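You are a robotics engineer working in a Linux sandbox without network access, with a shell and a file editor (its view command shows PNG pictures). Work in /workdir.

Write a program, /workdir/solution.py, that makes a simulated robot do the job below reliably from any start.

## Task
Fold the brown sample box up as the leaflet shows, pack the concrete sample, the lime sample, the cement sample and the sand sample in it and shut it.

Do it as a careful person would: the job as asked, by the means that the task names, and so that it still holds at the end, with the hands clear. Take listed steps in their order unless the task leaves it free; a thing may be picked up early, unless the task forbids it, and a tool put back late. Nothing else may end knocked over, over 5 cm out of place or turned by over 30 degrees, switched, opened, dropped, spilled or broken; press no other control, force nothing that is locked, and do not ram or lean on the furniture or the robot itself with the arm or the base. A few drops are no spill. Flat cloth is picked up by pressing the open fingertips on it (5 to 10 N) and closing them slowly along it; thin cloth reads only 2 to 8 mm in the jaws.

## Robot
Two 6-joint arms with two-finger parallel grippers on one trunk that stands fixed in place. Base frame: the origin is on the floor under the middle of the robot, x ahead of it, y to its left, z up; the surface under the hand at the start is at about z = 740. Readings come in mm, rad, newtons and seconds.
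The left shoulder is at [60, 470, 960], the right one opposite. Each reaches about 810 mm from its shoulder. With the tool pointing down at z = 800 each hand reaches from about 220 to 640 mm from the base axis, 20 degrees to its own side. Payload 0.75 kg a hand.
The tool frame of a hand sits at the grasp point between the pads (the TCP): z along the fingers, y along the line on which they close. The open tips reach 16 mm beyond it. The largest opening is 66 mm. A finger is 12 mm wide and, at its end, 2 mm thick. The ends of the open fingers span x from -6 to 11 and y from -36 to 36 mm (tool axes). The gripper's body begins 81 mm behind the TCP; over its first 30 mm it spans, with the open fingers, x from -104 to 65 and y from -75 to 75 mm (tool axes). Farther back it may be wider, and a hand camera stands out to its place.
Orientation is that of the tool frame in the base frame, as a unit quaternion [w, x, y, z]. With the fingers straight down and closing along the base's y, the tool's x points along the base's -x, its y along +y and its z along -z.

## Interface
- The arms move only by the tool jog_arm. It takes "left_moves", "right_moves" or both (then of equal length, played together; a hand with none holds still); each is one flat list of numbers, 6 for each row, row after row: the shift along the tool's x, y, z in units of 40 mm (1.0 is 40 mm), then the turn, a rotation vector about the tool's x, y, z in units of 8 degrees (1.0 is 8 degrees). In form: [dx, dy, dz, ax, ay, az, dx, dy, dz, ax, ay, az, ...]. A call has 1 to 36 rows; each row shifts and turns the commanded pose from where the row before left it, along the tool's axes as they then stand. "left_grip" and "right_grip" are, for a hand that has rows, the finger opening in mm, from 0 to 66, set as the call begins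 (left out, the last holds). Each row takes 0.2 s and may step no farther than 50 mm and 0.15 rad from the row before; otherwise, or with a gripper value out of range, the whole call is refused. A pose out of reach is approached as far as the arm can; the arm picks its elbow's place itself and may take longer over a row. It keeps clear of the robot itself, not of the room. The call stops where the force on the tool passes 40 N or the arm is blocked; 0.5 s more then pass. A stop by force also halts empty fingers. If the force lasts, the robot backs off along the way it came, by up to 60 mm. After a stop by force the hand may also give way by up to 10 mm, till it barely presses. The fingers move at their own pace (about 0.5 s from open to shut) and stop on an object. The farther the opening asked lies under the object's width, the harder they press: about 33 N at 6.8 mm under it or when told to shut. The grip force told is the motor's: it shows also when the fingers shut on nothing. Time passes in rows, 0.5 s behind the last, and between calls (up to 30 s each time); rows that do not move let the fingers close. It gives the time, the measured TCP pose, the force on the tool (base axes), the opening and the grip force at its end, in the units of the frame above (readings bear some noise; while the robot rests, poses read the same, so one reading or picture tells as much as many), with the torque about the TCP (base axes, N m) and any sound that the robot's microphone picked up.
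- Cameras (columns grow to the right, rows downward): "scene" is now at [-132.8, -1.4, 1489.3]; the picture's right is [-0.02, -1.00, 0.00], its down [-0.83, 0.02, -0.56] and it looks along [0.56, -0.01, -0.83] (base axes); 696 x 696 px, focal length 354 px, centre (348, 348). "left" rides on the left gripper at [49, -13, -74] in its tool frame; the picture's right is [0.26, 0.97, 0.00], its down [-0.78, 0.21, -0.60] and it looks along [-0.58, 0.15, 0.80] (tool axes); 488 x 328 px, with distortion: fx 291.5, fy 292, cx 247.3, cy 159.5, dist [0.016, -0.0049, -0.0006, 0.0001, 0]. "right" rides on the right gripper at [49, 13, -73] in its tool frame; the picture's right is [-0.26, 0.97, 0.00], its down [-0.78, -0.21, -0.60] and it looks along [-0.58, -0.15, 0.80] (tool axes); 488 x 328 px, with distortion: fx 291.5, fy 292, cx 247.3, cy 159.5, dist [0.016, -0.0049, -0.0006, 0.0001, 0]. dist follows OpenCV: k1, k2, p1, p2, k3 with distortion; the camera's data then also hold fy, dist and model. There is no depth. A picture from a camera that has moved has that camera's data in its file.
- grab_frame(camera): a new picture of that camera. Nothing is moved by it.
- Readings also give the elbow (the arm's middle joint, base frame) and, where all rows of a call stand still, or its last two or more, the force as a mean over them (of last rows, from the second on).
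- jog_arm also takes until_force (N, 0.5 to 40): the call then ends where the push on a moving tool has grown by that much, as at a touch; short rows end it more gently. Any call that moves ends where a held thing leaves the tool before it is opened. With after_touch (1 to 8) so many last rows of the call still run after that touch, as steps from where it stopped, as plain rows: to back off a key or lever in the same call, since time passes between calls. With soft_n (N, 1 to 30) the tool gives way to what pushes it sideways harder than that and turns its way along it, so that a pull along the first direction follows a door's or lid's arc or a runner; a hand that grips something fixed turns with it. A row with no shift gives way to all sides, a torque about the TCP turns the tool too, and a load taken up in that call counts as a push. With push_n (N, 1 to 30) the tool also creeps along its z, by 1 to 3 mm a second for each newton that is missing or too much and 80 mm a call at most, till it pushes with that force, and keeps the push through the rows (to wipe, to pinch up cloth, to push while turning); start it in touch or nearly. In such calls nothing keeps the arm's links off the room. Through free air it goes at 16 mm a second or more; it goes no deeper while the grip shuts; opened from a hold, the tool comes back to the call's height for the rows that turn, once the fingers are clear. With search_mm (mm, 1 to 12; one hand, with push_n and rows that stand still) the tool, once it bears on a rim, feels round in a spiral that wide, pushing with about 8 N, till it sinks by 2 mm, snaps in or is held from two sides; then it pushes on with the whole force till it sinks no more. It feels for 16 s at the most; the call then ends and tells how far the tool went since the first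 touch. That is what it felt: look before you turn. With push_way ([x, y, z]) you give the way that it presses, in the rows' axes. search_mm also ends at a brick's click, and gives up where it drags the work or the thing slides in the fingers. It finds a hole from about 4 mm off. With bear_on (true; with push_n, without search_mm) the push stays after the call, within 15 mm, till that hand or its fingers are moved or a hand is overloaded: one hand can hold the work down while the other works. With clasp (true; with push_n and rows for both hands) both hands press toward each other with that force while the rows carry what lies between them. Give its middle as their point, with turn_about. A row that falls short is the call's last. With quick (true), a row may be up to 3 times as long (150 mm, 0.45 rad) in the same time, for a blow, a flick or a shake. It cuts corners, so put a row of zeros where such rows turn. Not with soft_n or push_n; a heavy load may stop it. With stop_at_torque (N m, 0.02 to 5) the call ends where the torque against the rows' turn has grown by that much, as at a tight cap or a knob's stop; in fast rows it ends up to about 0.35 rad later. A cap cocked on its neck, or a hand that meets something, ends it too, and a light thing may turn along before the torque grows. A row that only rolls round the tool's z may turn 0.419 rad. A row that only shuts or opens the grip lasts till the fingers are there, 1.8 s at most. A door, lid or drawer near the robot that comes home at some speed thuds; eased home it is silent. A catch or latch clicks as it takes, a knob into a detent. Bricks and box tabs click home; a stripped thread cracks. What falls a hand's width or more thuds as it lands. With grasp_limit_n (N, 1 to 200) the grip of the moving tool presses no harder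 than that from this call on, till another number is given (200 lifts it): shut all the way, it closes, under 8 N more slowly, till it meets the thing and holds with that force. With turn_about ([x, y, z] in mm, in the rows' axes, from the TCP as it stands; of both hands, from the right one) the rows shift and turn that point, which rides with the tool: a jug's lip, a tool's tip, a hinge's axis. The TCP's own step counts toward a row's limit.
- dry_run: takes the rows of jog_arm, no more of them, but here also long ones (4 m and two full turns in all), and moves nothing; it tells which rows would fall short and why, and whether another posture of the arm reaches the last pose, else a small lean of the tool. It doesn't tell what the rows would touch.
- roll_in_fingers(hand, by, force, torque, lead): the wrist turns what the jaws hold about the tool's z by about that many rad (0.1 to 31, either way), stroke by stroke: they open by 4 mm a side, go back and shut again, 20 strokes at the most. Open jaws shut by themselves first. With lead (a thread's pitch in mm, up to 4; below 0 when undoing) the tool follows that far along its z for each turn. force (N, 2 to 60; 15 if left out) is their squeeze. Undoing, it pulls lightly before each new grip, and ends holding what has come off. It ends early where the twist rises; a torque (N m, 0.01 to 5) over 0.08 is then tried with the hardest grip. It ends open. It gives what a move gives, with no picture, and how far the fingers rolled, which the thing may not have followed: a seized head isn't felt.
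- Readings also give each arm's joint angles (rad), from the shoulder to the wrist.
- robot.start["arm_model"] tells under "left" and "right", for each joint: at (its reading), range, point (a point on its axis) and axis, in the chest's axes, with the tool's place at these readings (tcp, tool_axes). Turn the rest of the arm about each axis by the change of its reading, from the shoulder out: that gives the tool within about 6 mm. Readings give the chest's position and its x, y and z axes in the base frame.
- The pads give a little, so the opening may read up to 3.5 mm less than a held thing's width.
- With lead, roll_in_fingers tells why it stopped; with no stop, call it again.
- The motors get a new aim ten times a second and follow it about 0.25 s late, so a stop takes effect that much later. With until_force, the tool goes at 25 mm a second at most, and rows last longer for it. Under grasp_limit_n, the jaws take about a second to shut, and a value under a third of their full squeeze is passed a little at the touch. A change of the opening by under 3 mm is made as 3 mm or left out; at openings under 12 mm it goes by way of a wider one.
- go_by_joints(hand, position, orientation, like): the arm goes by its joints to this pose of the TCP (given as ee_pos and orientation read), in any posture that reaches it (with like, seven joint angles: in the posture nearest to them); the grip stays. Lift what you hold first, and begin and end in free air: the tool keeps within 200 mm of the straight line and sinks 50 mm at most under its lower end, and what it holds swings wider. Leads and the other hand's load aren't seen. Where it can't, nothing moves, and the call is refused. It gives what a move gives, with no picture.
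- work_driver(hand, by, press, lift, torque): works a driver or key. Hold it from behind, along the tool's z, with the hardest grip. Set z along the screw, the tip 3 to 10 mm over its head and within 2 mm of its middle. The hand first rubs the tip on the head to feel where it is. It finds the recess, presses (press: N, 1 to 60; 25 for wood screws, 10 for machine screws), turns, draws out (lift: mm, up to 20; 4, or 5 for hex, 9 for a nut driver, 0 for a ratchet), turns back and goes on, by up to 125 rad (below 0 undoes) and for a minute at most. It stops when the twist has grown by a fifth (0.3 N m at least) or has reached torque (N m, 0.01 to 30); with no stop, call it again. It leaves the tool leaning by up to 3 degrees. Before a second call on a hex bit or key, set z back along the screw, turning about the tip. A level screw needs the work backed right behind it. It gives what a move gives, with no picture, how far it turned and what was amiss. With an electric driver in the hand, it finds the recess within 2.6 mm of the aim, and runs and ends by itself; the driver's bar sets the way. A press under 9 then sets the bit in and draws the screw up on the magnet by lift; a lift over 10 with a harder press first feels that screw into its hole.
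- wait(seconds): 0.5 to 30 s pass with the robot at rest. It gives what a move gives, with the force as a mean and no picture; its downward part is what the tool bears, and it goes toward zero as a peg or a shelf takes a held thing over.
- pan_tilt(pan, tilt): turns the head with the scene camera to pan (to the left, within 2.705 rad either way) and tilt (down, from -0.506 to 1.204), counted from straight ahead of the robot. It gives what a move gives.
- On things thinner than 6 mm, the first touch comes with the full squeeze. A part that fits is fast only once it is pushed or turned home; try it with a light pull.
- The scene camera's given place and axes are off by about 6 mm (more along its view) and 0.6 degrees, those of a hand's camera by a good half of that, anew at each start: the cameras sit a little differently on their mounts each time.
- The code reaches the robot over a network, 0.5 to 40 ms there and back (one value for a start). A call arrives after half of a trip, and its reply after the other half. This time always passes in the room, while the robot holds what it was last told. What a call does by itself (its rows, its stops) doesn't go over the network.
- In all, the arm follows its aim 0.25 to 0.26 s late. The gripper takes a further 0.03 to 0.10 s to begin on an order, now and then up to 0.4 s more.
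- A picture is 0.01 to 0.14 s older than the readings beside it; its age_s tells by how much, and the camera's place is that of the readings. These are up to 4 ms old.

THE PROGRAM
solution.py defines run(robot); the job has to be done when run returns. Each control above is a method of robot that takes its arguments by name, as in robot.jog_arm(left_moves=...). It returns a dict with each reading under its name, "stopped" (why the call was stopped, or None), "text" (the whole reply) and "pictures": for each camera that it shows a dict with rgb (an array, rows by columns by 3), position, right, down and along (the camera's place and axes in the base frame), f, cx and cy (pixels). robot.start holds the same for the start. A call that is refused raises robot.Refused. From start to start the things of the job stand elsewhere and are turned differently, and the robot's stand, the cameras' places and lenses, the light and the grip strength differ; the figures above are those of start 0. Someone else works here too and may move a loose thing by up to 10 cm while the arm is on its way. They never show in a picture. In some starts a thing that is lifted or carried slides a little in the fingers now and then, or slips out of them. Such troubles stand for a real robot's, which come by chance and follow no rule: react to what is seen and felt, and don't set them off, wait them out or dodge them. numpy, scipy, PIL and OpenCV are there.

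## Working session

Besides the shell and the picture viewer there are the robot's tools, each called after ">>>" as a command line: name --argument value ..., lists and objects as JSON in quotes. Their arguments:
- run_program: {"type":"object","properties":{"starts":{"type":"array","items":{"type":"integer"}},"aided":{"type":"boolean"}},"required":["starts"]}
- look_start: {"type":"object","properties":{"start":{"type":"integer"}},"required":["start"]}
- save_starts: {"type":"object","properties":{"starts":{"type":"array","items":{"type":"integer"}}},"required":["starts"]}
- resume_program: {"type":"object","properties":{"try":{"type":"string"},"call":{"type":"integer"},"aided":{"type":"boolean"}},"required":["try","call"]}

Start 0 reads:
clock: 0.0
left_ee_pos: [349.0, 46.8, 1006.2]
left_orientation: [-0.004, 0.003, 1.0, 0.008]
left_contact_force: [0.9, -0.3, -0.5]
left_ft_torque: [0.0, 0.02, 0.0]
left_width: 66.1
left_grip_force: 0.0
left_joint angles: [0.972, 0.595, 0.0, 0.873, 0.0, 1.693, 0.967]
left_elbow: [182.8, 289.8, 1175.0]
right_ee_pos: [341.0, -241.8, 1018.4]
right_orientation: [-0.004, -0.002, 1.0, -0.005]
right_contact_force: [-0.2, 0.9, -0.8]
right_ft_torque: [0.02, -0.01, -0.02]
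right_width: 66.1
right_grip_force: 0.1
right_joint angles: [0.684, 0.024, 0.0, 1.681, -0.002, 1.447, 0.681]
right_elbow: [111.9, -427.8, 1258.0]
chest position: [-0.2, 0.0, 960.0]
chest axes: [[1.0, 0.0, 0.0], [0.0, 1.0, 0.0], [0.0, 0.0, 1.0]]
head pan, tilt: [-0.019, 0.981]
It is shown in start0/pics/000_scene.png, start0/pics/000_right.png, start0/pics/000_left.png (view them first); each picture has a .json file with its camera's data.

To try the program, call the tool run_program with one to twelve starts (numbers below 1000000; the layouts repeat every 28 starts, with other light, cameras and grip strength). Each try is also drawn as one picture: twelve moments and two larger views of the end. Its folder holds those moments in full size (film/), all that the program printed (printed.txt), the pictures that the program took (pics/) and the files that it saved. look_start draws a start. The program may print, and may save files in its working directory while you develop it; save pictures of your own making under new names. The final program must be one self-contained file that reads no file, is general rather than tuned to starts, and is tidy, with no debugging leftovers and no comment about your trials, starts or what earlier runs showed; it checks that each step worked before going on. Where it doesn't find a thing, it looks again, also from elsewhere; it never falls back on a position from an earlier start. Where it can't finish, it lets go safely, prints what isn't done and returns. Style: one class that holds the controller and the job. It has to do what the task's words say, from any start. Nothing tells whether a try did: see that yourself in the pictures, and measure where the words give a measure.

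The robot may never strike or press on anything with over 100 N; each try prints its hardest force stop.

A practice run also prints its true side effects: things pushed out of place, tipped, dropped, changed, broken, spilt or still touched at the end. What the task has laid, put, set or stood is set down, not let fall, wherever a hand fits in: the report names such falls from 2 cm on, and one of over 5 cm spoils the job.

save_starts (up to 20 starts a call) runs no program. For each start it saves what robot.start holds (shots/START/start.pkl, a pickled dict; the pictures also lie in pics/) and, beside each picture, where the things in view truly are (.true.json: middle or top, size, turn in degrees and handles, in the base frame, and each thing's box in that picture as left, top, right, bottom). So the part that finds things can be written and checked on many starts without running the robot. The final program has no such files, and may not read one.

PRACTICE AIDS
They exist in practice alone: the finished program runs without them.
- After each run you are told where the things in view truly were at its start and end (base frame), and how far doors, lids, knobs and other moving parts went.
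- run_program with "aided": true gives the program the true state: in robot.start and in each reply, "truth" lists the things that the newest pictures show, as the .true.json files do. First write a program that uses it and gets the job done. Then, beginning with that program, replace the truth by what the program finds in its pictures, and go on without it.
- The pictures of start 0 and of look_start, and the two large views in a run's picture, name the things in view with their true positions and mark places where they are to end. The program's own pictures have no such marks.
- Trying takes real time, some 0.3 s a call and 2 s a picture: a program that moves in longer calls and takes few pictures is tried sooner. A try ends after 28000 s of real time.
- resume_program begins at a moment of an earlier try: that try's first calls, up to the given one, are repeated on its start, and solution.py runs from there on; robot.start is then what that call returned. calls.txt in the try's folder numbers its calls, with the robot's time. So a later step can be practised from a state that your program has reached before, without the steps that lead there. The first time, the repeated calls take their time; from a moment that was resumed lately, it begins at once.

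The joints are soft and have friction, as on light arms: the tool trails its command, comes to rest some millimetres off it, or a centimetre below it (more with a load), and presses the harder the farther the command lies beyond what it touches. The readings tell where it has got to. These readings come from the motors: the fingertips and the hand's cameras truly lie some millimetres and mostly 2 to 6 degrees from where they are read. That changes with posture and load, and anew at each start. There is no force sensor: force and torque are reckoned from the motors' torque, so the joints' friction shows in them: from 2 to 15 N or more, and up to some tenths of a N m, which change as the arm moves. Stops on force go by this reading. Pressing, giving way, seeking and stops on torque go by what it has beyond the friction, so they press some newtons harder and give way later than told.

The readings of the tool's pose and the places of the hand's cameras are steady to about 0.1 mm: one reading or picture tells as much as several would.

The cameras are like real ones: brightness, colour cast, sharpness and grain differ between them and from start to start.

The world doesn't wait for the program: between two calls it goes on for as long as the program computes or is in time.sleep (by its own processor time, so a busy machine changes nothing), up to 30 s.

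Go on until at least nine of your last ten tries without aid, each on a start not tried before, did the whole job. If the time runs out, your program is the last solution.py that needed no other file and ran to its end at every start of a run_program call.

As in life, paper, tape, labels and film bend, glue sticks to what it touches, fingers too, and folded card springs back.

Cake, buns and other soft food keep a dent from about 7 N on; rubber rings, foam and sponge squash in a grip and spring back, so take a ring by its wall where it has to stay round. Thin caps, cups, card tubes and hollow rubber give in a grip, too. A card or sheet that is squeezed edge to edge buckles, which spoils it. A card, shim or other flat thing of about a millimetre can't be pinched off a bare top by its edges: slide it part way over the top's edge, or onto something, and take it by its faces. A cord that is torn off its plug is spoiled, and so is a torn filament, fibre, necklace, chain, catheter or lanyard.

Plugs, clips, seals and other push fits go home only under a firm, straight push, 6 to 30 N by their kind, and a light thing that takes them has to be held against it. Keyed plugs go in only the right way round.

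```bash
cd /workdir && ls -laR . | head -50 && cat start0/pics/*.json && nproc && free -g && python3 -V
```

```text
.:
total 16
drwxr-xr-x  4 agent agent 4096 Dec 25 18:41 .
drwxr-xr-x 22 root  root  4096 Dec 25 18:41 ..
drwxr-xr-x  2 agent agent 4096 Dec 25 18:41 pics
drwxr-xr-x  3 agent agent 4096 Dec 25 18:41 start0

./pics:
total 8
drwxr-xr-x 2 agent agent 4096 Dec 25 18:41 .
drwxr-xr-x 4 agent agent 4096 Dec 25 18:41 ..

./start0:
total 12
drwxr-xr-x 3 agent agent 4096 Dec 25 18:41 .
drwxr-xr-x 4 agent agent 4096 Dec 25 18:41 ..
drwxr-xr-x 2 agent agent 4096 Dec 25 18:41 pics

./start0/pics:
total 900
drwxr-xr-x 2 agent agent   4096 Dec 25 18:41 .
drwxr-xr-x 3 agent agent   4096 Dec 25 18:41 ..
-rw-r--r-- 1 agent agent    273 Jan  1  1970 000_left.json
-rw-r--r-- 1 agent agent 216612 Jan  1  1970 000_left.png
-rw-r--r-- 1 agent agent    277 Jan  1  1970 000_right.json
-rw-r--r-- 1 agent agent 175477 Jan  1  1970 000_right.png
-rw-r--r-- 1 agent agent    197 Jan  1  1970 000_scene.json
-rw-r--r-- 1 agent agent 506168 Jan  1  1970 000_scene.png
{"position": [301.3, 33.2, 1080.3], "right": [-0.2513, 0.9678, 0.0156], "down": [0.7813, 0.1933, 0.5935], "along": [0.5713, 0.1613, -0.8046], "f": 291.5, "cx": 247.3, "cy": 159.5, "fy": 292.0, "dist": [0.016, -0.0049, -0.0006, 0.0001, 0], "model": "radial", "age_s": 0.038}{"position": [290.8, -227.9, 1091.0], "right": [0.2531, 0.9674, -0.0119], "down": [0.7798, -0.1967, 0.5944], "along": [0.5726, -0.1597, -0.8041], "f": 291.5, "cx": 247.3, "cy": 159.5, "fy": 292.0, "dist": [0.016, -0.0049, -0.0006, 0.0001, 0], "model": "radial", "age_s": 0.026}{"position": [-132.8, -1.4, 1489.3], "right": [-0.0194, -0.9998, 0.0], "down": [-0.8304, 0.0161, -0.5569], "along": [0.5568, -0.0108, -0.8306], "f": 354.1, "cx": 348.0, "cy": 348.0, "age_s":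 0.049}2
               total        used        free      shared  buff/cache   available
Mem:               3           0           3           0           0           3
Swap:              0           0           0
Python 3.13.15
```

View /workdir/start0/pics/000_scene.png

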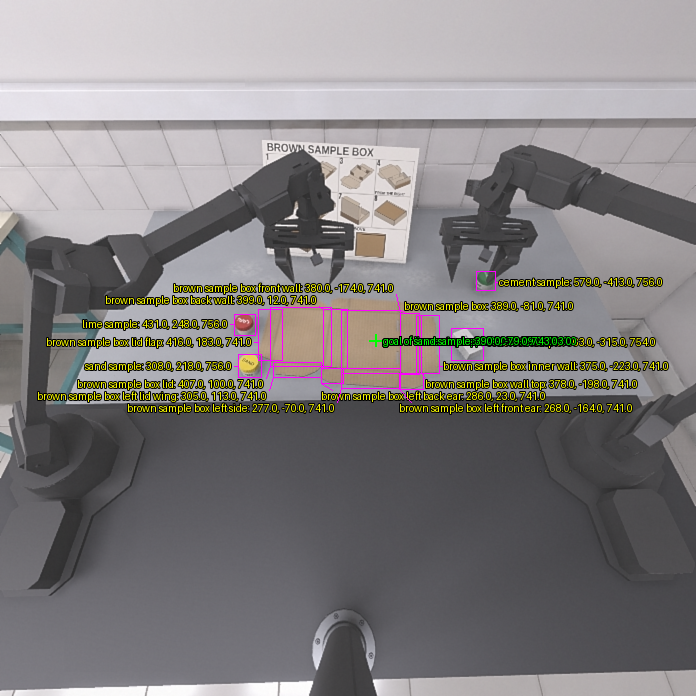

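View /workdir/start0/pics/000_right.png

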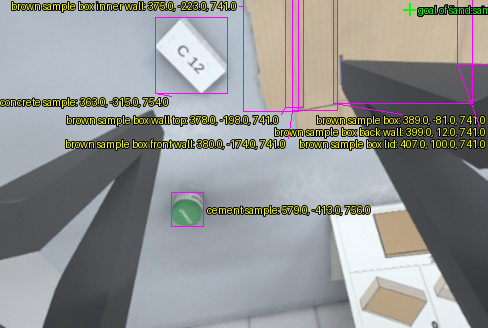

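View /workdir/start0/pics/000_left.png

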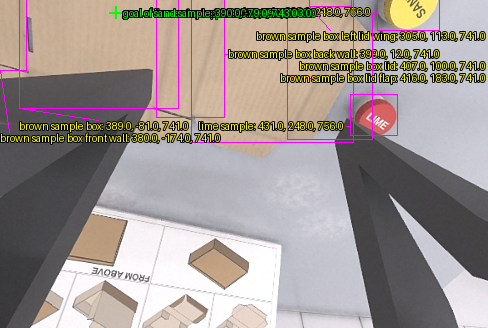

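>>> save_starts --starts '[0,1,2,3,4,5,6,7,8,9,10,11,12,13]'

```text
shots/0: start.pkl, pics/000_scene.true.json, pics/000_right.true.json, pics/000_left.true.json
shots/1: start.pkl, pics/000_scene.true.json, pics/000_right.true.json, pics/000_left.true.json
shots/2: start.pkl, pics/000_scene.true.json, pics/000_right.true.json, pics/000_left.true.json
shots/3: start.pkl, pics/000_scene.true.json, pics/000_right.true.json, pics/000_left.true.json
shots/4: start.pkl, pics/000_scene.true.json, pics/000_right.true.json, pics/000_left.true.json
shots/5: start.pkl, pics/000_scene.true.json, pics/000_right.true.json, pics/000_left.true.json
shots/6: start.pkl, pics/000_scene.true.json, pics/000_right.true.json, pics/000_left.true.json
shots/7: start.pkl, pics/000_scene.true.json, pics/000_right.true.json, pics/000_left.true.json
shots/8: start.pkl, pics/000_scene.true.json, pics/000_right.true.json, pics/000_left.true.json
shots/9: start.pkl, pics/000_scene.true.json, pics/000_right.true.json, pics/000_left.true.json
shots/10: start.pkl, pics/000_scene.true.json, pics/000_right.true.json, pics/000_left.true.json
shots/11: start.pkl, pics/000_scene.true.json, pics/000_right.true.json, pics/000_left.true.json
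shots/12: start.pkl, pics/000_scene.true.json, pics/000_right.true.json, pics/000_left.true.json
shots/13: start.pkl, pics/000_scene.true.json, pics/000_right.true.json, pics/000_left.true.json
```

```bash
cd /workdir && ls shots/0 shots/0/pics && cat shots/0/pics/000_scene.true.json && python3 -c "
import pickle
d=pickle.load(open('shots/0/start.pkl','rb'))
for k,v in d.items():
    if k!='pictures': print(k, v)
for k,v in d['pictures'].items():
    print(k, {a:(b if a!='rgb' else b.shape) for a,b in v.items()})
"
```

```text
shots/0:
pics
start.pkl

shots/0/pics:
000_left.json
000_left.png
000_left.true.json
000_right.json
000_right.png
000_right.true.json
000_scene.json
000_scene.png
000_scene.true.json
{"time_s": 0.0, "things": [{"name": "brown sample box", "centre": [389.0, -81.0, 741.0], "size": [183.0, 143.0, 3.0], "yaw": -6.0, "tilt": 0, "foot_top_z": [740.0, 743.0], "box": [341, 310, 400, 373]}, {"name": "concrete sample", "centre": [363.0, -315.0, 754.0], "size": [70.0, 40.0, 28.0], "yaw": 24.0, "tilt": 0, "foot_top_z": [740.0, 768.0], "box": [451, 328, 483, 360]}, {"name": "brown sample box inside", "top": [390.0, -79.0, 743.0], "size": [156.0, 106.0], "yaw": -6.0}, {"name": "lime sample", "centre": [431.0, 248.0, 756.0], "size": [47.0, 47.0, 32.0], "yaw": 72.0, "tilt": 0, "foot_top_z": [740.0, 772.0], "box": [234, 314, 255, 335]}, {"name": "cement sample", "centre": [579.0, -413.0, 756.0], "size": [47.0, 47.0, 32.0], "yaw": -174.0, "tilt": 0, "foot_top_z": [740.0, 772.0], "box": [476, 271, 495, 290]}, {"name": "sand sample", "centre": [308.0, 218.0, 756.0], "size": [47.0, 47.0, 32.0], "yaw": -118.0, "tilt": 0, "foot_top_z": [740.0, 772.0], "box": [238, 354, 261, 377]}, {"name": "brown sample box back wall", "centre": [399.0, 12.0, 741.0], "moves": "turns",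 "axis": [1.0, -0.1, 0.0], "pivot": [397.0, -10.0, 741.0], "now": -0.0, "shut_open": [90.0, 0.0], "box": [323, 309, 347, 368]}, {"name": "brown sample box lid", "centre": [407.0, 100.0, 741.0], "moves": "turns", "axis": [1.0, -0.1, 0.0], "pivot": [401.0, 33.0, 741.0], "now": 0.0, "shut_open": [90.0, 0.0], "box": [270, 307, 331, 366]}, {"name": "brown sample box left back ear", "centre": [286.0, 23.0, 741.0], "handles": [[297.0, 40.0, 741.0]], "moves": "turns", "axis": [1.0, -0.1, 0.0], "pivot": [283.0, -2.0, 741.0], "now": 0.0, "shut_open": [90.0, 0.0], "box": [321, 368, 343, 383]}, {"name": "brown sample box left lid wing", "centre": [305.0, 113.0, 741.0], "handles": [[295.0, 123.0, 741.0]], "moves": "turns", "axis": [0.1, 1.0, 0.0], "pivot": [321.0, 108.0, 741.0], "now": 0.0, "shut_open": [90.0, 0.0], "box": [273, 362, 321, 377]}, {"name": "brown sample box inner wall", "centre": [375.0, -223.0, 741.0], "handles": [[374.0, -236.0, 741.0]], "moves": "turns", "axis": [-1.0, 0.1, 0.0], "pivot": [377.0, -202.0, 741.0], "now": 0.0, "shut_open": [90.0, 0.0], "box": [419, 315, 439, 373]}, {"name": "brown sample box wall top", "centre": [378.0, -198.0, 741.0], "moves": "turns", "axis": [-1.0, 0.1, 0.0], "pivot": [378.0, -195.0, 741.0], "now": -0.0, "shut_open": [90.0, 0.0], "box": [416, 315, 421, 373]}, {"name": "brown sample box front wall", "centre": [380.0, -174.0, 741.0], "moves": "turns", "axis": [-1.0, 0.1, 0.0], "pivot": [382.0, -152.0, 741.0], "now": -0.0, "shut_open": [90.0, 0.0], "box": [400, 313, 419, 374]}, {"name": "brown sample box left front ear", "centre": [268.0, -164.0, 741.0], "handles": [[274.0, -186.0, 741.0]], "moves": "turns", "axis": [-1.0, 0.1, 0.0], "pivot": [270.0, -137.0, 741.0], "now": -0.0, "shut_open": [90.0, 0.0], "box": [399, 373, 423, 389]}, {"name":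 "brown sample box left side", "centre": [277.0, -70.0, 741.0], "moves": "turns", "axis": [0.1, 1.0, 0.0], "pivot": [298.0, -72.0, 741.0], "now": 0.0, "shut_open": [90.0, 0.0], "box": [341, 368, 400, 388]}, {"name": "brown sample box lid flap", "centre": [416.0, 183.0, 741.0], "handles": [[417.0, 192.0, 741.0]], "moves": "turns", "axis": [1.0, -0.1, 0.0], "pivot": [414.0, 166.0, 741.0], "now": 0.0, "shut_open": [90.0, 0.0], "box": [258, 309, 282, 360]}]}stopped None
text clock: 0.0
left_ee_pos: [349.0, 46.8, 1006.2]
left_orientation: [-0.004, 0.003, 1.0, 0.008]
left_contact_force: [0.9, -0.3, -0.5]
left_ft_torque: [0.0, 0.02, 0.0]
left_width: 66.1
left_grip_force: 0.0
left_joint angles: [0.972, 0.595, 0.0, 0.873, 0.0, 1.693, 0.967]
left_elbow: [182.8, 289.8, 1175.0]
right_ee_pos: [341.0, -241.8, 1018.4]
right_orientation: [-0.004, -0.002, 1.0, -0.005]
right_contact_force: [-0.2, 0.9, -0.8]
right_ft_torque: [0.02, -0.01, -0.02]
right_width: 66.1
right_grip_force: 0.1
right_joint angles: [0.684, 0.024, 0.0, 1.681, -0.002, 1.447, 0.681]
right_elbow: [111.9, -427.8, 1258.0]
chest position: [-0.2, 0.0, 960.0]
chest axes: [[1.0, 0.0, 0.0], [0.0, 1.0, 0.0], [0.0, 0.0, 1.0]]
head pan, tilt: [-0.019, 0.981]
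clock 0.0
left_ee_pos [349.0, 46.8, 1006.2]
left_orientation [-0.004, 0.003, 1.0, 0.008]
left_contact_force [0.9, -0.3, -0.5]
left_ft_torque [0.0, 0.02, 0.0]
left_width 66.1
left_grip_force 0.0
left_joint angles [0.972, 0.595, 0.0, 0.873, 0.0, 1.693, 0.967]
left_elbow [182.8, 289.8, 1175.0]
right_ee_pos [341.0, -241.8, 1018.4]
right_orientation [-0.004, -0.002, 1.0, -0.005]
right_contact_force [-0.2, 0.9, -0.8]
right_ft_torque [0.02, -0.01, -0.02]
right_width 66.1
right_grip_force 0.1
right_joint angles [0.684, 0.024, 0.0, 1.681, -0.002, 1.447, 0.681]
right_elbow [111.9, -427.8, 1258.0]
chest position [-0.2, 0.0, 960.0]
chest axes [[1.0, 0.0, 0.0], [0.0, 1.0, 0.0], [0.0, 0.0, 1.0]]
head pan, tilt [-0.019, 0.981]
arm_model {'left': {'at': [0.9718, 0.59533, 0.0, 0.87197, -0.0007, 1.69262, 0.96656], 'range': [[-3.05433, 3.05433], [-1.81514, 1.22173], [0.0, 0.0], [0.03491, 3.10669], [-3.05433, 3.05433], [-1.8326, 2.19911], [-3.05433, 3.05433]], 'point': [[60.0, 470.0, -48.1], [60.0, 470.0, 0.0], [60.0, 470.0, 0.0], [182.6, 290.3, 215.0], [294.8, 126.0, 235.6], [350.9, 43.9, 246.0], [349.8, 45.5, 141.2]], 'axis': [[0.0, 0.0, -1.0], [0.826, 0.5637, 0.0], [0.0, 0.0, 0.0], [0.826, 0.5637, 0.0], [-0.5607, 0.8215, -0.1032], [0.8259, 0.5638, 0.0008], [0.0097, -0.0156, 0.9998]], 'slides': [False, False, False, False, False, False, False], 'tcp': [349.0, 47.0, 46.3], 'tool_axes': [[-1.0, 0.0044, 0.009], [0.0046, 0.9999, 0.0156], [-0.0089, 0.0156, -0.9998]]}, 'right': {'at': [0.68365, 0.02478, 0.0, 1.68162, -0.00209, 1.4474, 0.68033], 'range': [[-3.05433, 3.05433], [-1.81514, 1.22173], [0.0, 0.0], [0.03491, 3.10669], [-3.05433, 3.05433], [-1.8326, 2.19911], [-3.05433, 3.05433]], 'point': [[60.0, -470.0, -48.0], [60.0, -470.0, 0.0], [60.0, -470.0, 0.0], [111.9, -427.7, 298.4], [265.5,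 -302.5, 271.4], [342.4, -240.0, 257.9], [341.5, -240.9, 153.2]], 'axis': [[0.0, 0.0, 1.0], [-0.6316, 0.7753, 0.0], [0.0, 0.0, 0.0], [-0.6316, 0.7753, 0.0], [0.7682, 0.6258, -0.1351], [-0.6318, 0.7751, -0.002], [-0.0082, -0.0093, -0.9999]], 'slides': [False, False, False, False, False, False, False], 'tcp': [340.8, -241.8, 58.2], 'tool_axes': [[-1.0, -0.0028, 0.0074], [-0.0029, 1.0, -0.0092], [-0.0074, -0.0093, -0.9999]]}}
scene {'position': array([-1.3280e+02, -1.4000e+00,  1.4893e+03]), 'right': array([-0.0194, -0.9998,  0.    ]), 'down': array([-0.8304,  0.0161, -0.5569]), 'along': array([ 0.5568, -0.0108, -0.8306]), 'f': 354.1, 'cx': 348.0, 'cy': 348.0, 'age_s': 0.049, 'rgb': (696, 696, 3)}
right {'position': array([ 290.8, -227.9, 1091. ]), 'right': array([ 0.2531,  0.9674, -0.0119]), 'down': array([ 0.7798, -0.1967,  0.5944]), 'along': array([ 0.5726, -0.1597, -0.8041]), 'f': 291.5, 'cx': 247.3, 'cy': 159.5, 'fy': 292.0, 'dist': array([ 0.016 , -0.0049, -0.0006,  0.0001,  0.    ]), 'model': 'radial', 'age_s': 0.026, 'rgb': (328, 488, 3)}
left {'position': array([ 301.3,   33.2, 1080.3]), 'right': array([-0.2513,  0.9678,  0.0156]), 'down': array([0.7813, 0.1933, 0.5935]), 'along': array([ 0.5713,  0.1613, -0.8046]), 'f': 291.5, 'cx': 247.3, 'cy': 159.5, 'fy': 292.0, 'dist': array([ 0.016 , -0.0049, -0.0006,  0.0001,  0.    ]), 'model': 'radial', 'age_s': 0.038, 'rgb': (328, 488, 3)}
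```

>>> save_starts --starts '[14,15,16,17,18,19,20,21,22,23,24,25,26,27]'

```text
shots/14: start.pkl, pics/000_scene.true.json, pics/000_right.true.json, pics/000_left.true.json
shots/15: start.pkl, pics/000_scene.true.json, pics/000_right.true.json, pics/000_left.true.json
shots/16: start.pkl, pics/000_scene.true.json, pics/000_right.true.json, pics/000_left.true.json
shots/17: start.pkl, pics/000_scene.true.json, pics/000_right.true.json, pics/000_left.true.json
shots/18: start.pkl, pics/000_scene.true.json, pics/000_right.true.json, pics/000_left.true.json
shots/19: start.pkl, pics/000_scene.true.json, pics/000_right.true.json, pics/000_left.true.json
shots/20: start.pkl, pics/000_scene.true.json, pics/000_right.true.json, pics/000_left.true.json
shots/21: start.pkl, pics/000_scene.true.json, pics/000_right.true.json, pics/000_left.true.json
shots/22: start.pkl, pics/000_scene.true.json, pics/000_right.true.json, pics/000_left.true.json
shots/23: start.pkl, pics/000_scene.true.json, pics/000_right.true.json, pics/000_left.true.json
shots/24: start.pkl, pics/000_scene.true.json, pics/000_right.true.json, pics/000_left.true.json
shots/25: start.pkl, pics/000_scene.true.json, pics/000_right.true.json, pics/000_left.true.json
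shots/26: start.pkl, pics/000_scene.true.json, pics/000_right.true.json, pics/000_left.true.json
shots/27: start.pkl, pics/000_scene.true.json, pics/000_right.true.json, pics/000_left.true.json
```

```bash
cd /workdir && mkdir -p tmp && cat > tmp/list.py <<'E'
import json,pickle,numpy as np
from PIL import Image
for s in range(28):
    t=json.load(open(f'shots/{s}/pics/000_scene.true.json'))['things']
    d=pickle.load(open(f'shots/{s}/start.pkl','rb'))
    print(s, d['left_ee_pos'], d['right_ee_pos'], d['chest position'], d['pictures']['scene']['position'], d['pictures']['scene']['f'])
    for x in t:
        if 'size' in x: print('    ',x['name'],x.get('centre',x.get('top')),x['size'],x['yaw'])
ims=[Image.open(f'shots/{s}/pics/000_scene.png').crop((130,120,580,430)) for s in range(28)]
for k in range(2):
    W=Image.new('RGB',(450*4,310*4))
    for i,im in enumerate(ims[k*14:k*14+14]): W.paste(im,(450*(i%4),310*(i//4)))
    W.save(f'tmp/all{k}.png')
E
python3 tmp/list.py
```

```text
0 [349.0, 46.8, 1006.2] [341.0, -241.8, 1018.4] [-0.2, 0.0, 960.0] [-1.3280e+02 -1.4000e+00  1.4893e+03] 354.1
     brown sample box [389.0, -81.0, 741.0] [183.0, 143.0, 3.0] -6.0
     concrete sample [363.0, -315.0, 754.0] [70.0, 40.0, 28.0] 24.0
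     brown sample box inside [390.0, -79.0, 743.0] [156.0, 106.0] -6.0
     lime sample [431.0, 248.0, 756.0] [47.0, 47.0, 32.0] 72.0
     cement sample [579.0, -413.0, 756.0] [47.0, 47.0, 32.0] -174.0
     sand sample [308.0, 218.0, 756.0] [47.0, 47.0, 32.0] -118.0
1 [331.4, 121.0, 1020.2] [266.3, -111.4, 1071.1] [0.1, 0.1, 960.0] [-126.2   -6.8 1498. ] 336.5
     brown sample box [339.0, 13.0, 741.0] [183.0, 143.0, 3.0] -172.0
     concrete sample [426.0, -399.0, 754.0] [70.0, 40.0, 28.0] -64.0
     brown sample box inside [339.0, 11.0, 743.0] [156.0, 106.0] -172.0
     lime sample [482.0, 200.0, 756.0] [47.0, 47.0, 32.0] 79.0
     cement sample [499.0, -310.0, 756.0] [47.0, 47.0, 32.0] 121.0
     sand sample [489.0, 318.0, 756.0] [47.0, 47.0, 32.0] -123.0
2 [273.8, 91.8, 1073.7] [323.4, -140.7, 1022.0] [-0.2, 0.0, 960.1] [-130.3   -7.9 1492.7] 262.5
     brown sample box [463.0, -75.0, 741.0] [183.0, 143.0, 3.0] 40.0
     concrete sample [290.0, -285.0, 754.0] [70.0, 40.0, 28.0] 81.0
     brown sample box inside [462.0, -73.0, 743.0] [156.0, 106.0] 40.0
     lime sample [488.0, 213.0, 756.0] [47.0, 47.0, 32.0] -27.0
     cement sample [479.0, -320.0, 756.0] [47.0, 47.0, 32.0] 76.0
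     sand sample [658.0, 345.0, 756.0] [47.0, 47.0, 32.0] 80.0
3 [406.9, 401.0, 1067.5] [350.5, -40.2, 1017.6] [-0.1, 0.2, 960.1] [-120.7    3.1 1506.5] 299.3
     brown sample box [410.0, 126.0, 741.0] [183.0, 143.0, 3.0] -149.0
     concrete sample [289.0, -191.0, 754.0] [70.0, 40.0, 28.0] 178.0
     brown sample box inside [411.0, 124.0, 743.0] [156.0, 106.0] -149.0
     lime sample [366.0, 386.0, 756.0] [47.0, 47.0, 32.0] 123.0
     cement sample [435.0, -221.0, 756.0] [47.0, 47.0, 32.0] 62.0
     sand sample [559.0, 485.0, 756.0] [47.0, 47.0, 32.0] -28.0
4 [383.3, 162.5, 981.2] [376.8, -178.8, 1005.9] [0.1, -0.1, 960.1] [-125.3  -14.6 1500.8] 293.5
     brown sample box [364.0, 51.0, 741.0] [183.0, 143.0, 3.0] -173.0
     concrete sample [325.0, -304.0, 754.0] [70.0, 40.0, 28.0] 103.0
     brown sample box inside [365.0, 49.0, 743.0] [156.0, 106.0] -173.0
     lime sample [300.0, 296.0, 756.0] [47.0, 47.0, 32.0] -30.0
     cement sample [280.0, -420.0, 756.0] [47.0, 47.0, 32.0] 143.0
     sand sample [547.0, 325.0, 756.0] [47.0, 47.0, 32.0] -169.0
5 [358.2, 273.1, 1001.1] [350.9, -25.0, 990.9] [0.1, 0.1, 960.1] [-128.4    3.4 1494.9] 329.2
     brown sample box [423.0, 128.0, 741.0] [183.0, 143.0, 3.0] -33.0
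     concrete sample [335.0, -249.0, 754.0] [70.0, 40.0, 28.0] 118.0
     brown sample box inside [424.0, 129.0, 743.0] [156.0, 106.0] -33.0
     lime sample [375.0, 376.0, 756.0] [47.0, 47.0, 32.0] 17.0
     cement sample [535.0, -200.0, 756.0] [47.0, 47.0, 32.0] 91.0
     sand sample [521.0, 431.0, 756.0] [47.0, 47.0, 32.0] 110.0
6 [341.9, 84.7, 980.1] [464.0, -382.0, 998.5] [-0.0, 0.1, 960.1] [-140.2  -12.9 1483.1] 296.5
     brown sample box [363.0, -75.0, 741.0] [183.0, 143.0, 3.0] 172.0
     concrete sample [312.0, -466.0, 754.0] [70.0, 40.0, 28.0] 45.0
     brown sample box inside [362.0, -76.0, 743.0] [156.0, 106.0] 172.0
     lime sample [289.0, 154.0, 756.0] [47.0, 47.0, 32.0] 85.0
     cement sample [613.0, -212.0, 756.0] [47.0, 47.0, 32.0] 24.0
     sand sample [378.0, 198.0, 756.0] [47.0, 47.0, 32.0] 100.0
7 [426.6, 253.7, 1017.1] [336.3, -105.1, 1018.0] [0.0, 0.1, 960.0] [-128.2   10.7 1496. ] 312.8
     brown sample box [355.0, 76.0, 741.0] [183.0, 143.0, 3.0] 167.0
     concrete sample [539.0, -294.0, 754.0] [70.0, 40.0, 28.0] -37.0
     brown sample box inside [354.0, 74.0, 743.0] [156.0, 106.0] 167.0
     lime sample [311.0, 394.0, 756.0] [47.0, 47.0, 32.0] 93.0
     cement sample [340.0, -278.0, 756.0] [47.0, 47.0, 32.0] 48.0
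     sand sample [409.0, 290.0, 756.0] [47.0, 47.0, 32.0] -110.0
8 [327.2, 133.0, 991.4] [368.3, -195.3, 973.2] [0.1, -0.0, 959.9] [-137.7  -11.1 1485. ] 261.8
     brown sample box [391.0, -14.0, 741.0] [183.0, 143.0, 3.0] -153.0
     concrete sample [355.0, -334.0, 754.0] [70.0, 40.0, 28.0] -129.0
     brown sample box inside [392.0, -16.0, 743.0] [156.0, 106.0] -153.0
     lime sample [519.0, 252.0, 756.0] [47.0, 47.0, 32.0] -145.0
     cement sample [306.0, -427.0, 756.0] [47.0, 47.0, 32.0] -164.0
     sand sample [370.0, 287.0, 756.0] [47.0, 47.0, 32.0] 167.0
9 [431.6, 359.0, 1007.1] [350.8, -33.7, 975.7] [-0.1, 0.1, 960.0] [-131.9   15.  1492.2] 353.6
     brown sample box [432.0, 173.0, 741.0] [183.0, 143.0, 3.0] -8.0
     concrete sample [396.0, -290.0, 754.0] [70.0, 40.0, 28.0] 147.0
     brown sample box inside [432.0, 175.0, 743.0] [156.0, 106.0] -8.0
     lime sample [327.0, 555.0, 756.0] [47.0, 47.0, 32.0] -99.0
     cement sample [358.0, -118.0, 756.0] [47.0, 47.0, 32.0] 172.0
     sand sample [332.0, 440.0, 756.0] [47.0, 47.0, 32.0] -50.0
10 [443.5, 349.3, 1045.5] [346.9, -62.5, 1013.2] [-0.0, -0.1, 960.0] [-126.8    6.7 1497.3] 262.2
     brown sample box [484.0, 172.0, 741.0] [183.0, 143.0, 3.0] -180.0
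     concrete sample [530.0, -211.0, 754.0] [70.0, 40.0, 28.0] 83.0
     brown sample box inside [484.0, 170.0, 743.0] [156.0, 106.0] -180.0
     lime sample [413.0, 432.0, 756.0] [47.0, 47.0, 32.0] 112.0
     cement sample [611.0, -129.0, 756.0] [47.0, 47.0, 32.0] 55.0
     sand sample [585.0, 422.0, 756.0] [47.0, 47.0, 32.0] -130.0
11 [311.6, 166.9, 1059.7] [343.9, -74.2, 978.4] [0.0, -0.0, 959.9] [-122.     5.1 1504.3] 271.5
     brown sample box [394.0, 95.0, 741.0] [183.0, 143.0, 3.0] 167.0
     concrete sample [322.0, -376.0, 754.0] [70.0, 40.0, 28.0] -167.0
     brown sample box inside [394.0, 94.0, 743.0] [156.0, 106.0] 167.0
     lime sample [371.0, 324.0, 756.0] [47.0, 47.0, 32.0] -96.0
     cement sample [420.0, -233.0, 756.0] [47.0, 47.0, 32.0] -8.0
     sand sample [346.0, 477.0, 756.0] [47.0, 47.0, 32.0] 179.0
12 [343.7, 76.0, 989.7] [364.3, -337.3, 1007.3] [0.3, 0.1, 960.1] [-120.9  -12.9 1507.6] 344.4
     brown sample box [408.0, -104.0, 741.0] [183.0, 143.0, 3.0] 178.0
     concrete sample [473.0, -511.0, 754.0] [70.0, 40.0, 28.0] 153.0
     brown sample box inside [408.0, -106.0, 743.0] [156.0, 106.0] 178.0
     lime sample [469.0, 197.0, 756.0] [47.0, 47.0, 32.0] 67.0
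     cement sample [297.0, -450.0, 756.0] [47.0, 47.0, 32.0] -178.0
     sand sample [478.0, 324.0, 756.0] [47.0, 47.0, 32.0] 80.0
13 [356.2, 218.5, 1062.7] [336.0, -107.4, 1027.8] [-0.2, -0.0, 959.9] [-121.2    7.4 1505.9] 322.6
     brown sample box [459.0, 122.0, 741.0] [183.0, 143.0, 3.0] -180.0
     concrete sample [624.0, -381.0, 754.0] [70.0, 40.0, 28.0] 55.0
     brown sample box inside [459.0, 120.0, 743.0] [156.0, 106.0] -180.0
     lime sample [532.0, 450.0, 756.0] [47.0, 47.0, 32.0] 155.0
     cement sample [445.0, -344.0, 756.0] [47.0, 47.0, 32.0] -9.0
     sand sample [581.0, 326.0, 756.0] [47.0, 47.0, 32.0] 11.0
14 [275.0, 86.9, 1070.6] [408.5, -307.8, 1020.2] [0.0, -0.0, 959.9] [-131.8  -10.8 1491.4] 351.8
     brown sample box [445.0, -70.0, 741.0] [183.0, 143.0, 3.0] 14.0
     concrete sample [350.0, -514.0, 754.0] [70.0, 40.0, 28.0] -168.0
     brown sample box inside [445.0, -68.0, 743.0] [156.0, 106.0] 14.0
     lime sample [336.0, 358.0, 756.0] [47.0, 47.0, 32.0] 8.0
     cement sample [480.0, -326.0, 756.0] [47.0, 47.0, 32.0] -1.0
     sand sample [596.0, 219.0, 756.0] [47.0, 47.0, 32.0] 125.0
15 [408.6, 257.3, 995.0] [285.9, -39.7, 1059.7] [0.1, 0.0, 960.0] [-138.2   13.8 1485.1] 310.7
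     brown sample box [460.0, 58.0, 741.0] [183.0, 143.0, 3.0] 16.0
     concrete sample [336.0, -124.0, 754.0] [70.0, 40.0, 28.0] -60.0
     brown sample box inside [459.0, 59.0, 743.0] [156.0, 106.0] 16.0
     lime sample [346.0, 393.0, 756.0] [47.0, 47.0, 32.0] -82.0
     cement sample [402.0, -260.0, 756.0] [47.0, 47.0, 32.0] 153.0
     sand sample [559.0, 471.0, 756.0] [47.0, 47.0, 32.0] 25.0
16 [380.7, 170.5, 990.3] [333.9, -112.6, 1052.2] [-0.1, -0.0, 960.1] [-125.    -6.5 1499.8] 298.8
     brown sample box [465.0, 46.0, 741.0] [183.0, 143.0, 3.0] 173.0
     concrete sample [361.0, -391.0, 754.0] [70.0, 40.0, 28.0] -109.0
     brown sample box inside [465.0, 45.0, 743.0] [156.0, 106.0] 173.0
     lime sample [606.0, 216.0, 756.0] [47.0, 47.0, 32.0] 33.0
     cement sample [325.0, -253.0, 756.0] [47.0, 47.0, 32.0] 53.0
     sand sample [528.0, 295.0, 756.0] [47.0, 47.0, 32.0] 99.0
17 [375.6, 182.5, 989.3] [381.4, -167.4, 980.1] [-0.0, -0.0, 959.9] [-1.3340e+02 -1.3000e+00  1.4886e+03] 288.1
     brown sample box [391.0, 48.0, 741.0] [183.0, 143.0, 3.0] 176.0
     concrete sample [378.0, -331.0, 754.0] [70.0, 40.0, 28.0] 176.0
     brown sample box inside [391.0, 46.0, 743.0] [156.0, 106.0] 176.0
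     lime sample [557.0, 234.0, 756.0] [47.0, 47.0, 32.0] 34.0
     cement sample [508.0, -288.0, 756.0] [47.0, 47.0, 32.0] -67.0
     sand sample [570.0, 377.0, 756.0] [47.0, 47.0, 32.0] -175.0
18 [277.3, 81.7, 1054.6] [447.9, -326.7, 1014.5] [0.0, -0.3, 960.1] [-128.6   -2.5 1494.6] 350.0
     brown sample box [486.0, -92.0, 741.0] [183.0, 143.0, 3.0] 140.0
     concrete sample [667.0, -407.0, 754.0] [70.0, 40.0, 28.0] 75.0
     brown sample box inside [485.0, -94.0, 743.0] [156.0, 106.0] 140.0
     lime sample [485.0, 342.0, 756.0] [47.0, 47.0, 32.0] -167.0
     cement sample [529.0, -417.0, 756.0] [47.0, 47.0, 32.0] 71.0
     sand sample [616.0, 256.0, 756.0] [47.0, 47.0, 32.0] 174.0
19 [330.2, 125.4, 990.3] [380.4, -170.2, 978.8] [-0.0, -0.1, 960.1] [-130.9    2.6 1491.6] 304.0
     brown sample box [427.0, 18.0, 741.0] [183.0, 143.0, 3.0] 177.0
     concrete sample [324.0, -356.0, 754.0] [70.0, 40.0, 28.0] -125.0
     brown sample box inside [427.0, 17.0, 743.0] [156.0, 106.0] 177.0
     lime sample [548.0, 278.0, 756.0] [47.0, 47.0, 32.0] 97.0
     cement sample [603.0, -294.0, 756.0] [47.0, 47.0, 32.0] -17.0
     sand sample [348.0, 378.0, 756.0] [47.0, 47.0, 32.0] -71.0
20 [374.6, 381.9, 982.3] [288.0, 1.1, 993.1] [0.1, 0.1, 960.2] [-138.1    9.3 1484.4] 271.9
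     brown sample box [385.0, 217.0, 741.0] [183.0, 143.0, 3.0] 180.0
     concrete sample [514.0, -182.0, 754.0] [70.0, 40.0, 28.0] 33.0
     brown sample box inside [385.0, 215.0, 743.0] [156.0, 106.0] 180.0
     lime sample [347.0, 489.0, 756.0] [47.0, 47.0, 32.0] 49.0
     cement sample [312.0, -201.0, 756.0] [47.0, 47.0, 32.0] 2.0
     sand sample [603.0, 438.0, 756.0] [47.0, 47.0, 32.0] -104.0
21 [374.9, 183.2, 987.7] [333.6, -112.5, 977.1] [-0.0, 0.0, 959.9] [-135.     3.8 1487.1] 261.9
     brown sample box [486.0, -38.0, 741.0] [183.0, 143.0, 3.0] 5.0
     concrete sample [332.0, -233.0, 754.0] [70.0, 40.0, 28.0] 55.0
     brown sample box inside [486.0, -36.0, 743.0] [156.0, 106.0] 5.0
     lime sample [437.0, 333.0, 756.0] [47.0, 47.0, 32.0] 59.0
     cement sample [469.0, -311.0, 756.0] [47.0, 47.0, 32.0] -119.0
     sand sample [445.0, 489.0, 756.0] [47.0, 47.0, 32.0] 105.0
22 [322.3, 145.1, 1039.6] [402.4, -105.0, 964.1] [0.0, 0.1, 960.0] [-146.7    6.4 1476.6] 287.9
     brown sample box [446.0, 11.0, 741.0] [183.0, 143.0, 3.0] -177.0
     concrete sample [485.0, -363.0, 754.0] [70.0, 40.0, 28.0] 53.0
     brown sample box inside [446.0, 9.0, 743.0] [156.0, 106.0] -177.0
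     lime sample [342.0, 417.0, 756.0] [47.0, 47.0, 32.0] 142.0
     cement sample [282.0, -216.0, 756.0] [47.0, 47.0, 32.0] 132.0
     sand sample [457.0, 371.0, 756.0] [47.0, 47.0, 32.0] 5.0
23 [394.6, 294.5, 996.2] [350.4, -42.0, 1019.2] [-0.1, -0.0, 960.1] [-134.2    5.9 1488.1] 289.3
     brown sample box [472.0, 155.0, 741.0] [183.0, 143.0, 3.0] -178.0
     concrete sample [392.0, -210.0, 754.0] [70.0, 40.0, 28.0] 92.0
     brown sample box inside [472.0, 153.0, 743.0] [156.0, 106.0] -178.0
     lime sample [337.0, 407.0, 756.0] [47.0, 47.0, 32.0] -136.0
     cement sample [638.0, -105.0, 756.0] [47.0, 47.0, 32.0] -81.0
     sand sample [481.0, 453.0, 756.0] [47.0, 47.0, 32.0] -165.0
24 [332.4, 117.1, 1022.8] [386.7, -232.7, 1028.0] [0.0, -0.1, 959.9] [-131.   -11.7 1492.6] 275.4
     brown sample box [417.0, -46.0, 741.0] [183.0, 143.0, 3.0] -171.0
     concrete sample [316.0, -401.0, 754.0] [70.0, 40.0, 28.0] 14.0
     brown sample box inside [417.0, -48.0, 743.0] [156.0, 106.0] -171.0
     lime sample [371.0, 283.0, 756.0] [47.0, 47.0, 32.0] 10.0
     cement sample [496.0, -396.0, 756.0] [47.0, 47.0, 32.0] 68.0
     sand sample [476.0, 249.0, 756.0] [47.0, 47.0, 32.0] -105.0
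25 [345.5, 65.2, 984.6] [313.2, -163.6, 1037.1] [-0.0, -0.1, 960.1] [-132.9  -11.7 1490.3] 327.2
     brown sample box [490.0, 5.0, 741.0] [183.0, 143.0, 3.0] -169.0
     concrete sample [486.0, -451.0, 754.0] [70.0, 40.0, 28.0] 35.0
     brown sample box inside [490.0, 4.0, 743.0] [156.0, 106.0] -169.0
     lime sample [392.0, 237.0, 756.0] [47.0, 47.0, 32.0] -159.0
     cement sample [633.0, -410.0, 756.0] [47.0, 47.0, 32.0] -121.0
     sand sample [627.0, 244.0, 756.0] [47.0, 47.0, 32.0] -162.0
26 [386.3, 236.5, 997.0] [336.3, -103.7, 995.7] [-0.0, -0.0, 959.7] [-140.3    4.7 1481.9] 277.7
     brown sample box [436.0, -29.0, 741.0] [183.0, 143.0, 3.0] 34.0
     concrete sample [516.0, -322.0, 754.0] [70.0, 40.0, 28.0] 123.0
     brown sample box inside [435.0, -28.0, 743.0] [156.0, 106.0] 34.0
     lime sample [426.0, 484.0, 756.0] [47.0, 47.0, 32.0] -89.0
     cement sample [317.0, -249.0, 756.0] [47.0, 47.0, 32.0] 111.0
     sand sample [515.0, 359.0, 756.0] [47.0, 47.0, 32.0] 87.0
27 [337.8, 101.4, 1040.0] [348.0, -229.9, 992.7] [0.2, -0.1, 960.0] [-135.5   -8.4 1487. ] 338.0
     brown sample box [454.0, -43.0, 741.0] [183.0, 143.0, 3.0] 164.0
     concrete sample [330.0, -378.0, 754.0] [70.0, 40.0, 28.0] -119.0
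     brown sample box inside [453.0, -44.0, 743.0] [156.0, 106.0] 164.0
     lime sample [494.0, 184.0, 756.0] [47.0, 47.0, 32.0] -157.0
     cement sample [511.0, -378.0, 756.0] [47.0, 47.0, 32.0] -72.0
     sand sample [662.0, 270.0, 756.0] [47.0, 47.0, 32.0] -120.0
```

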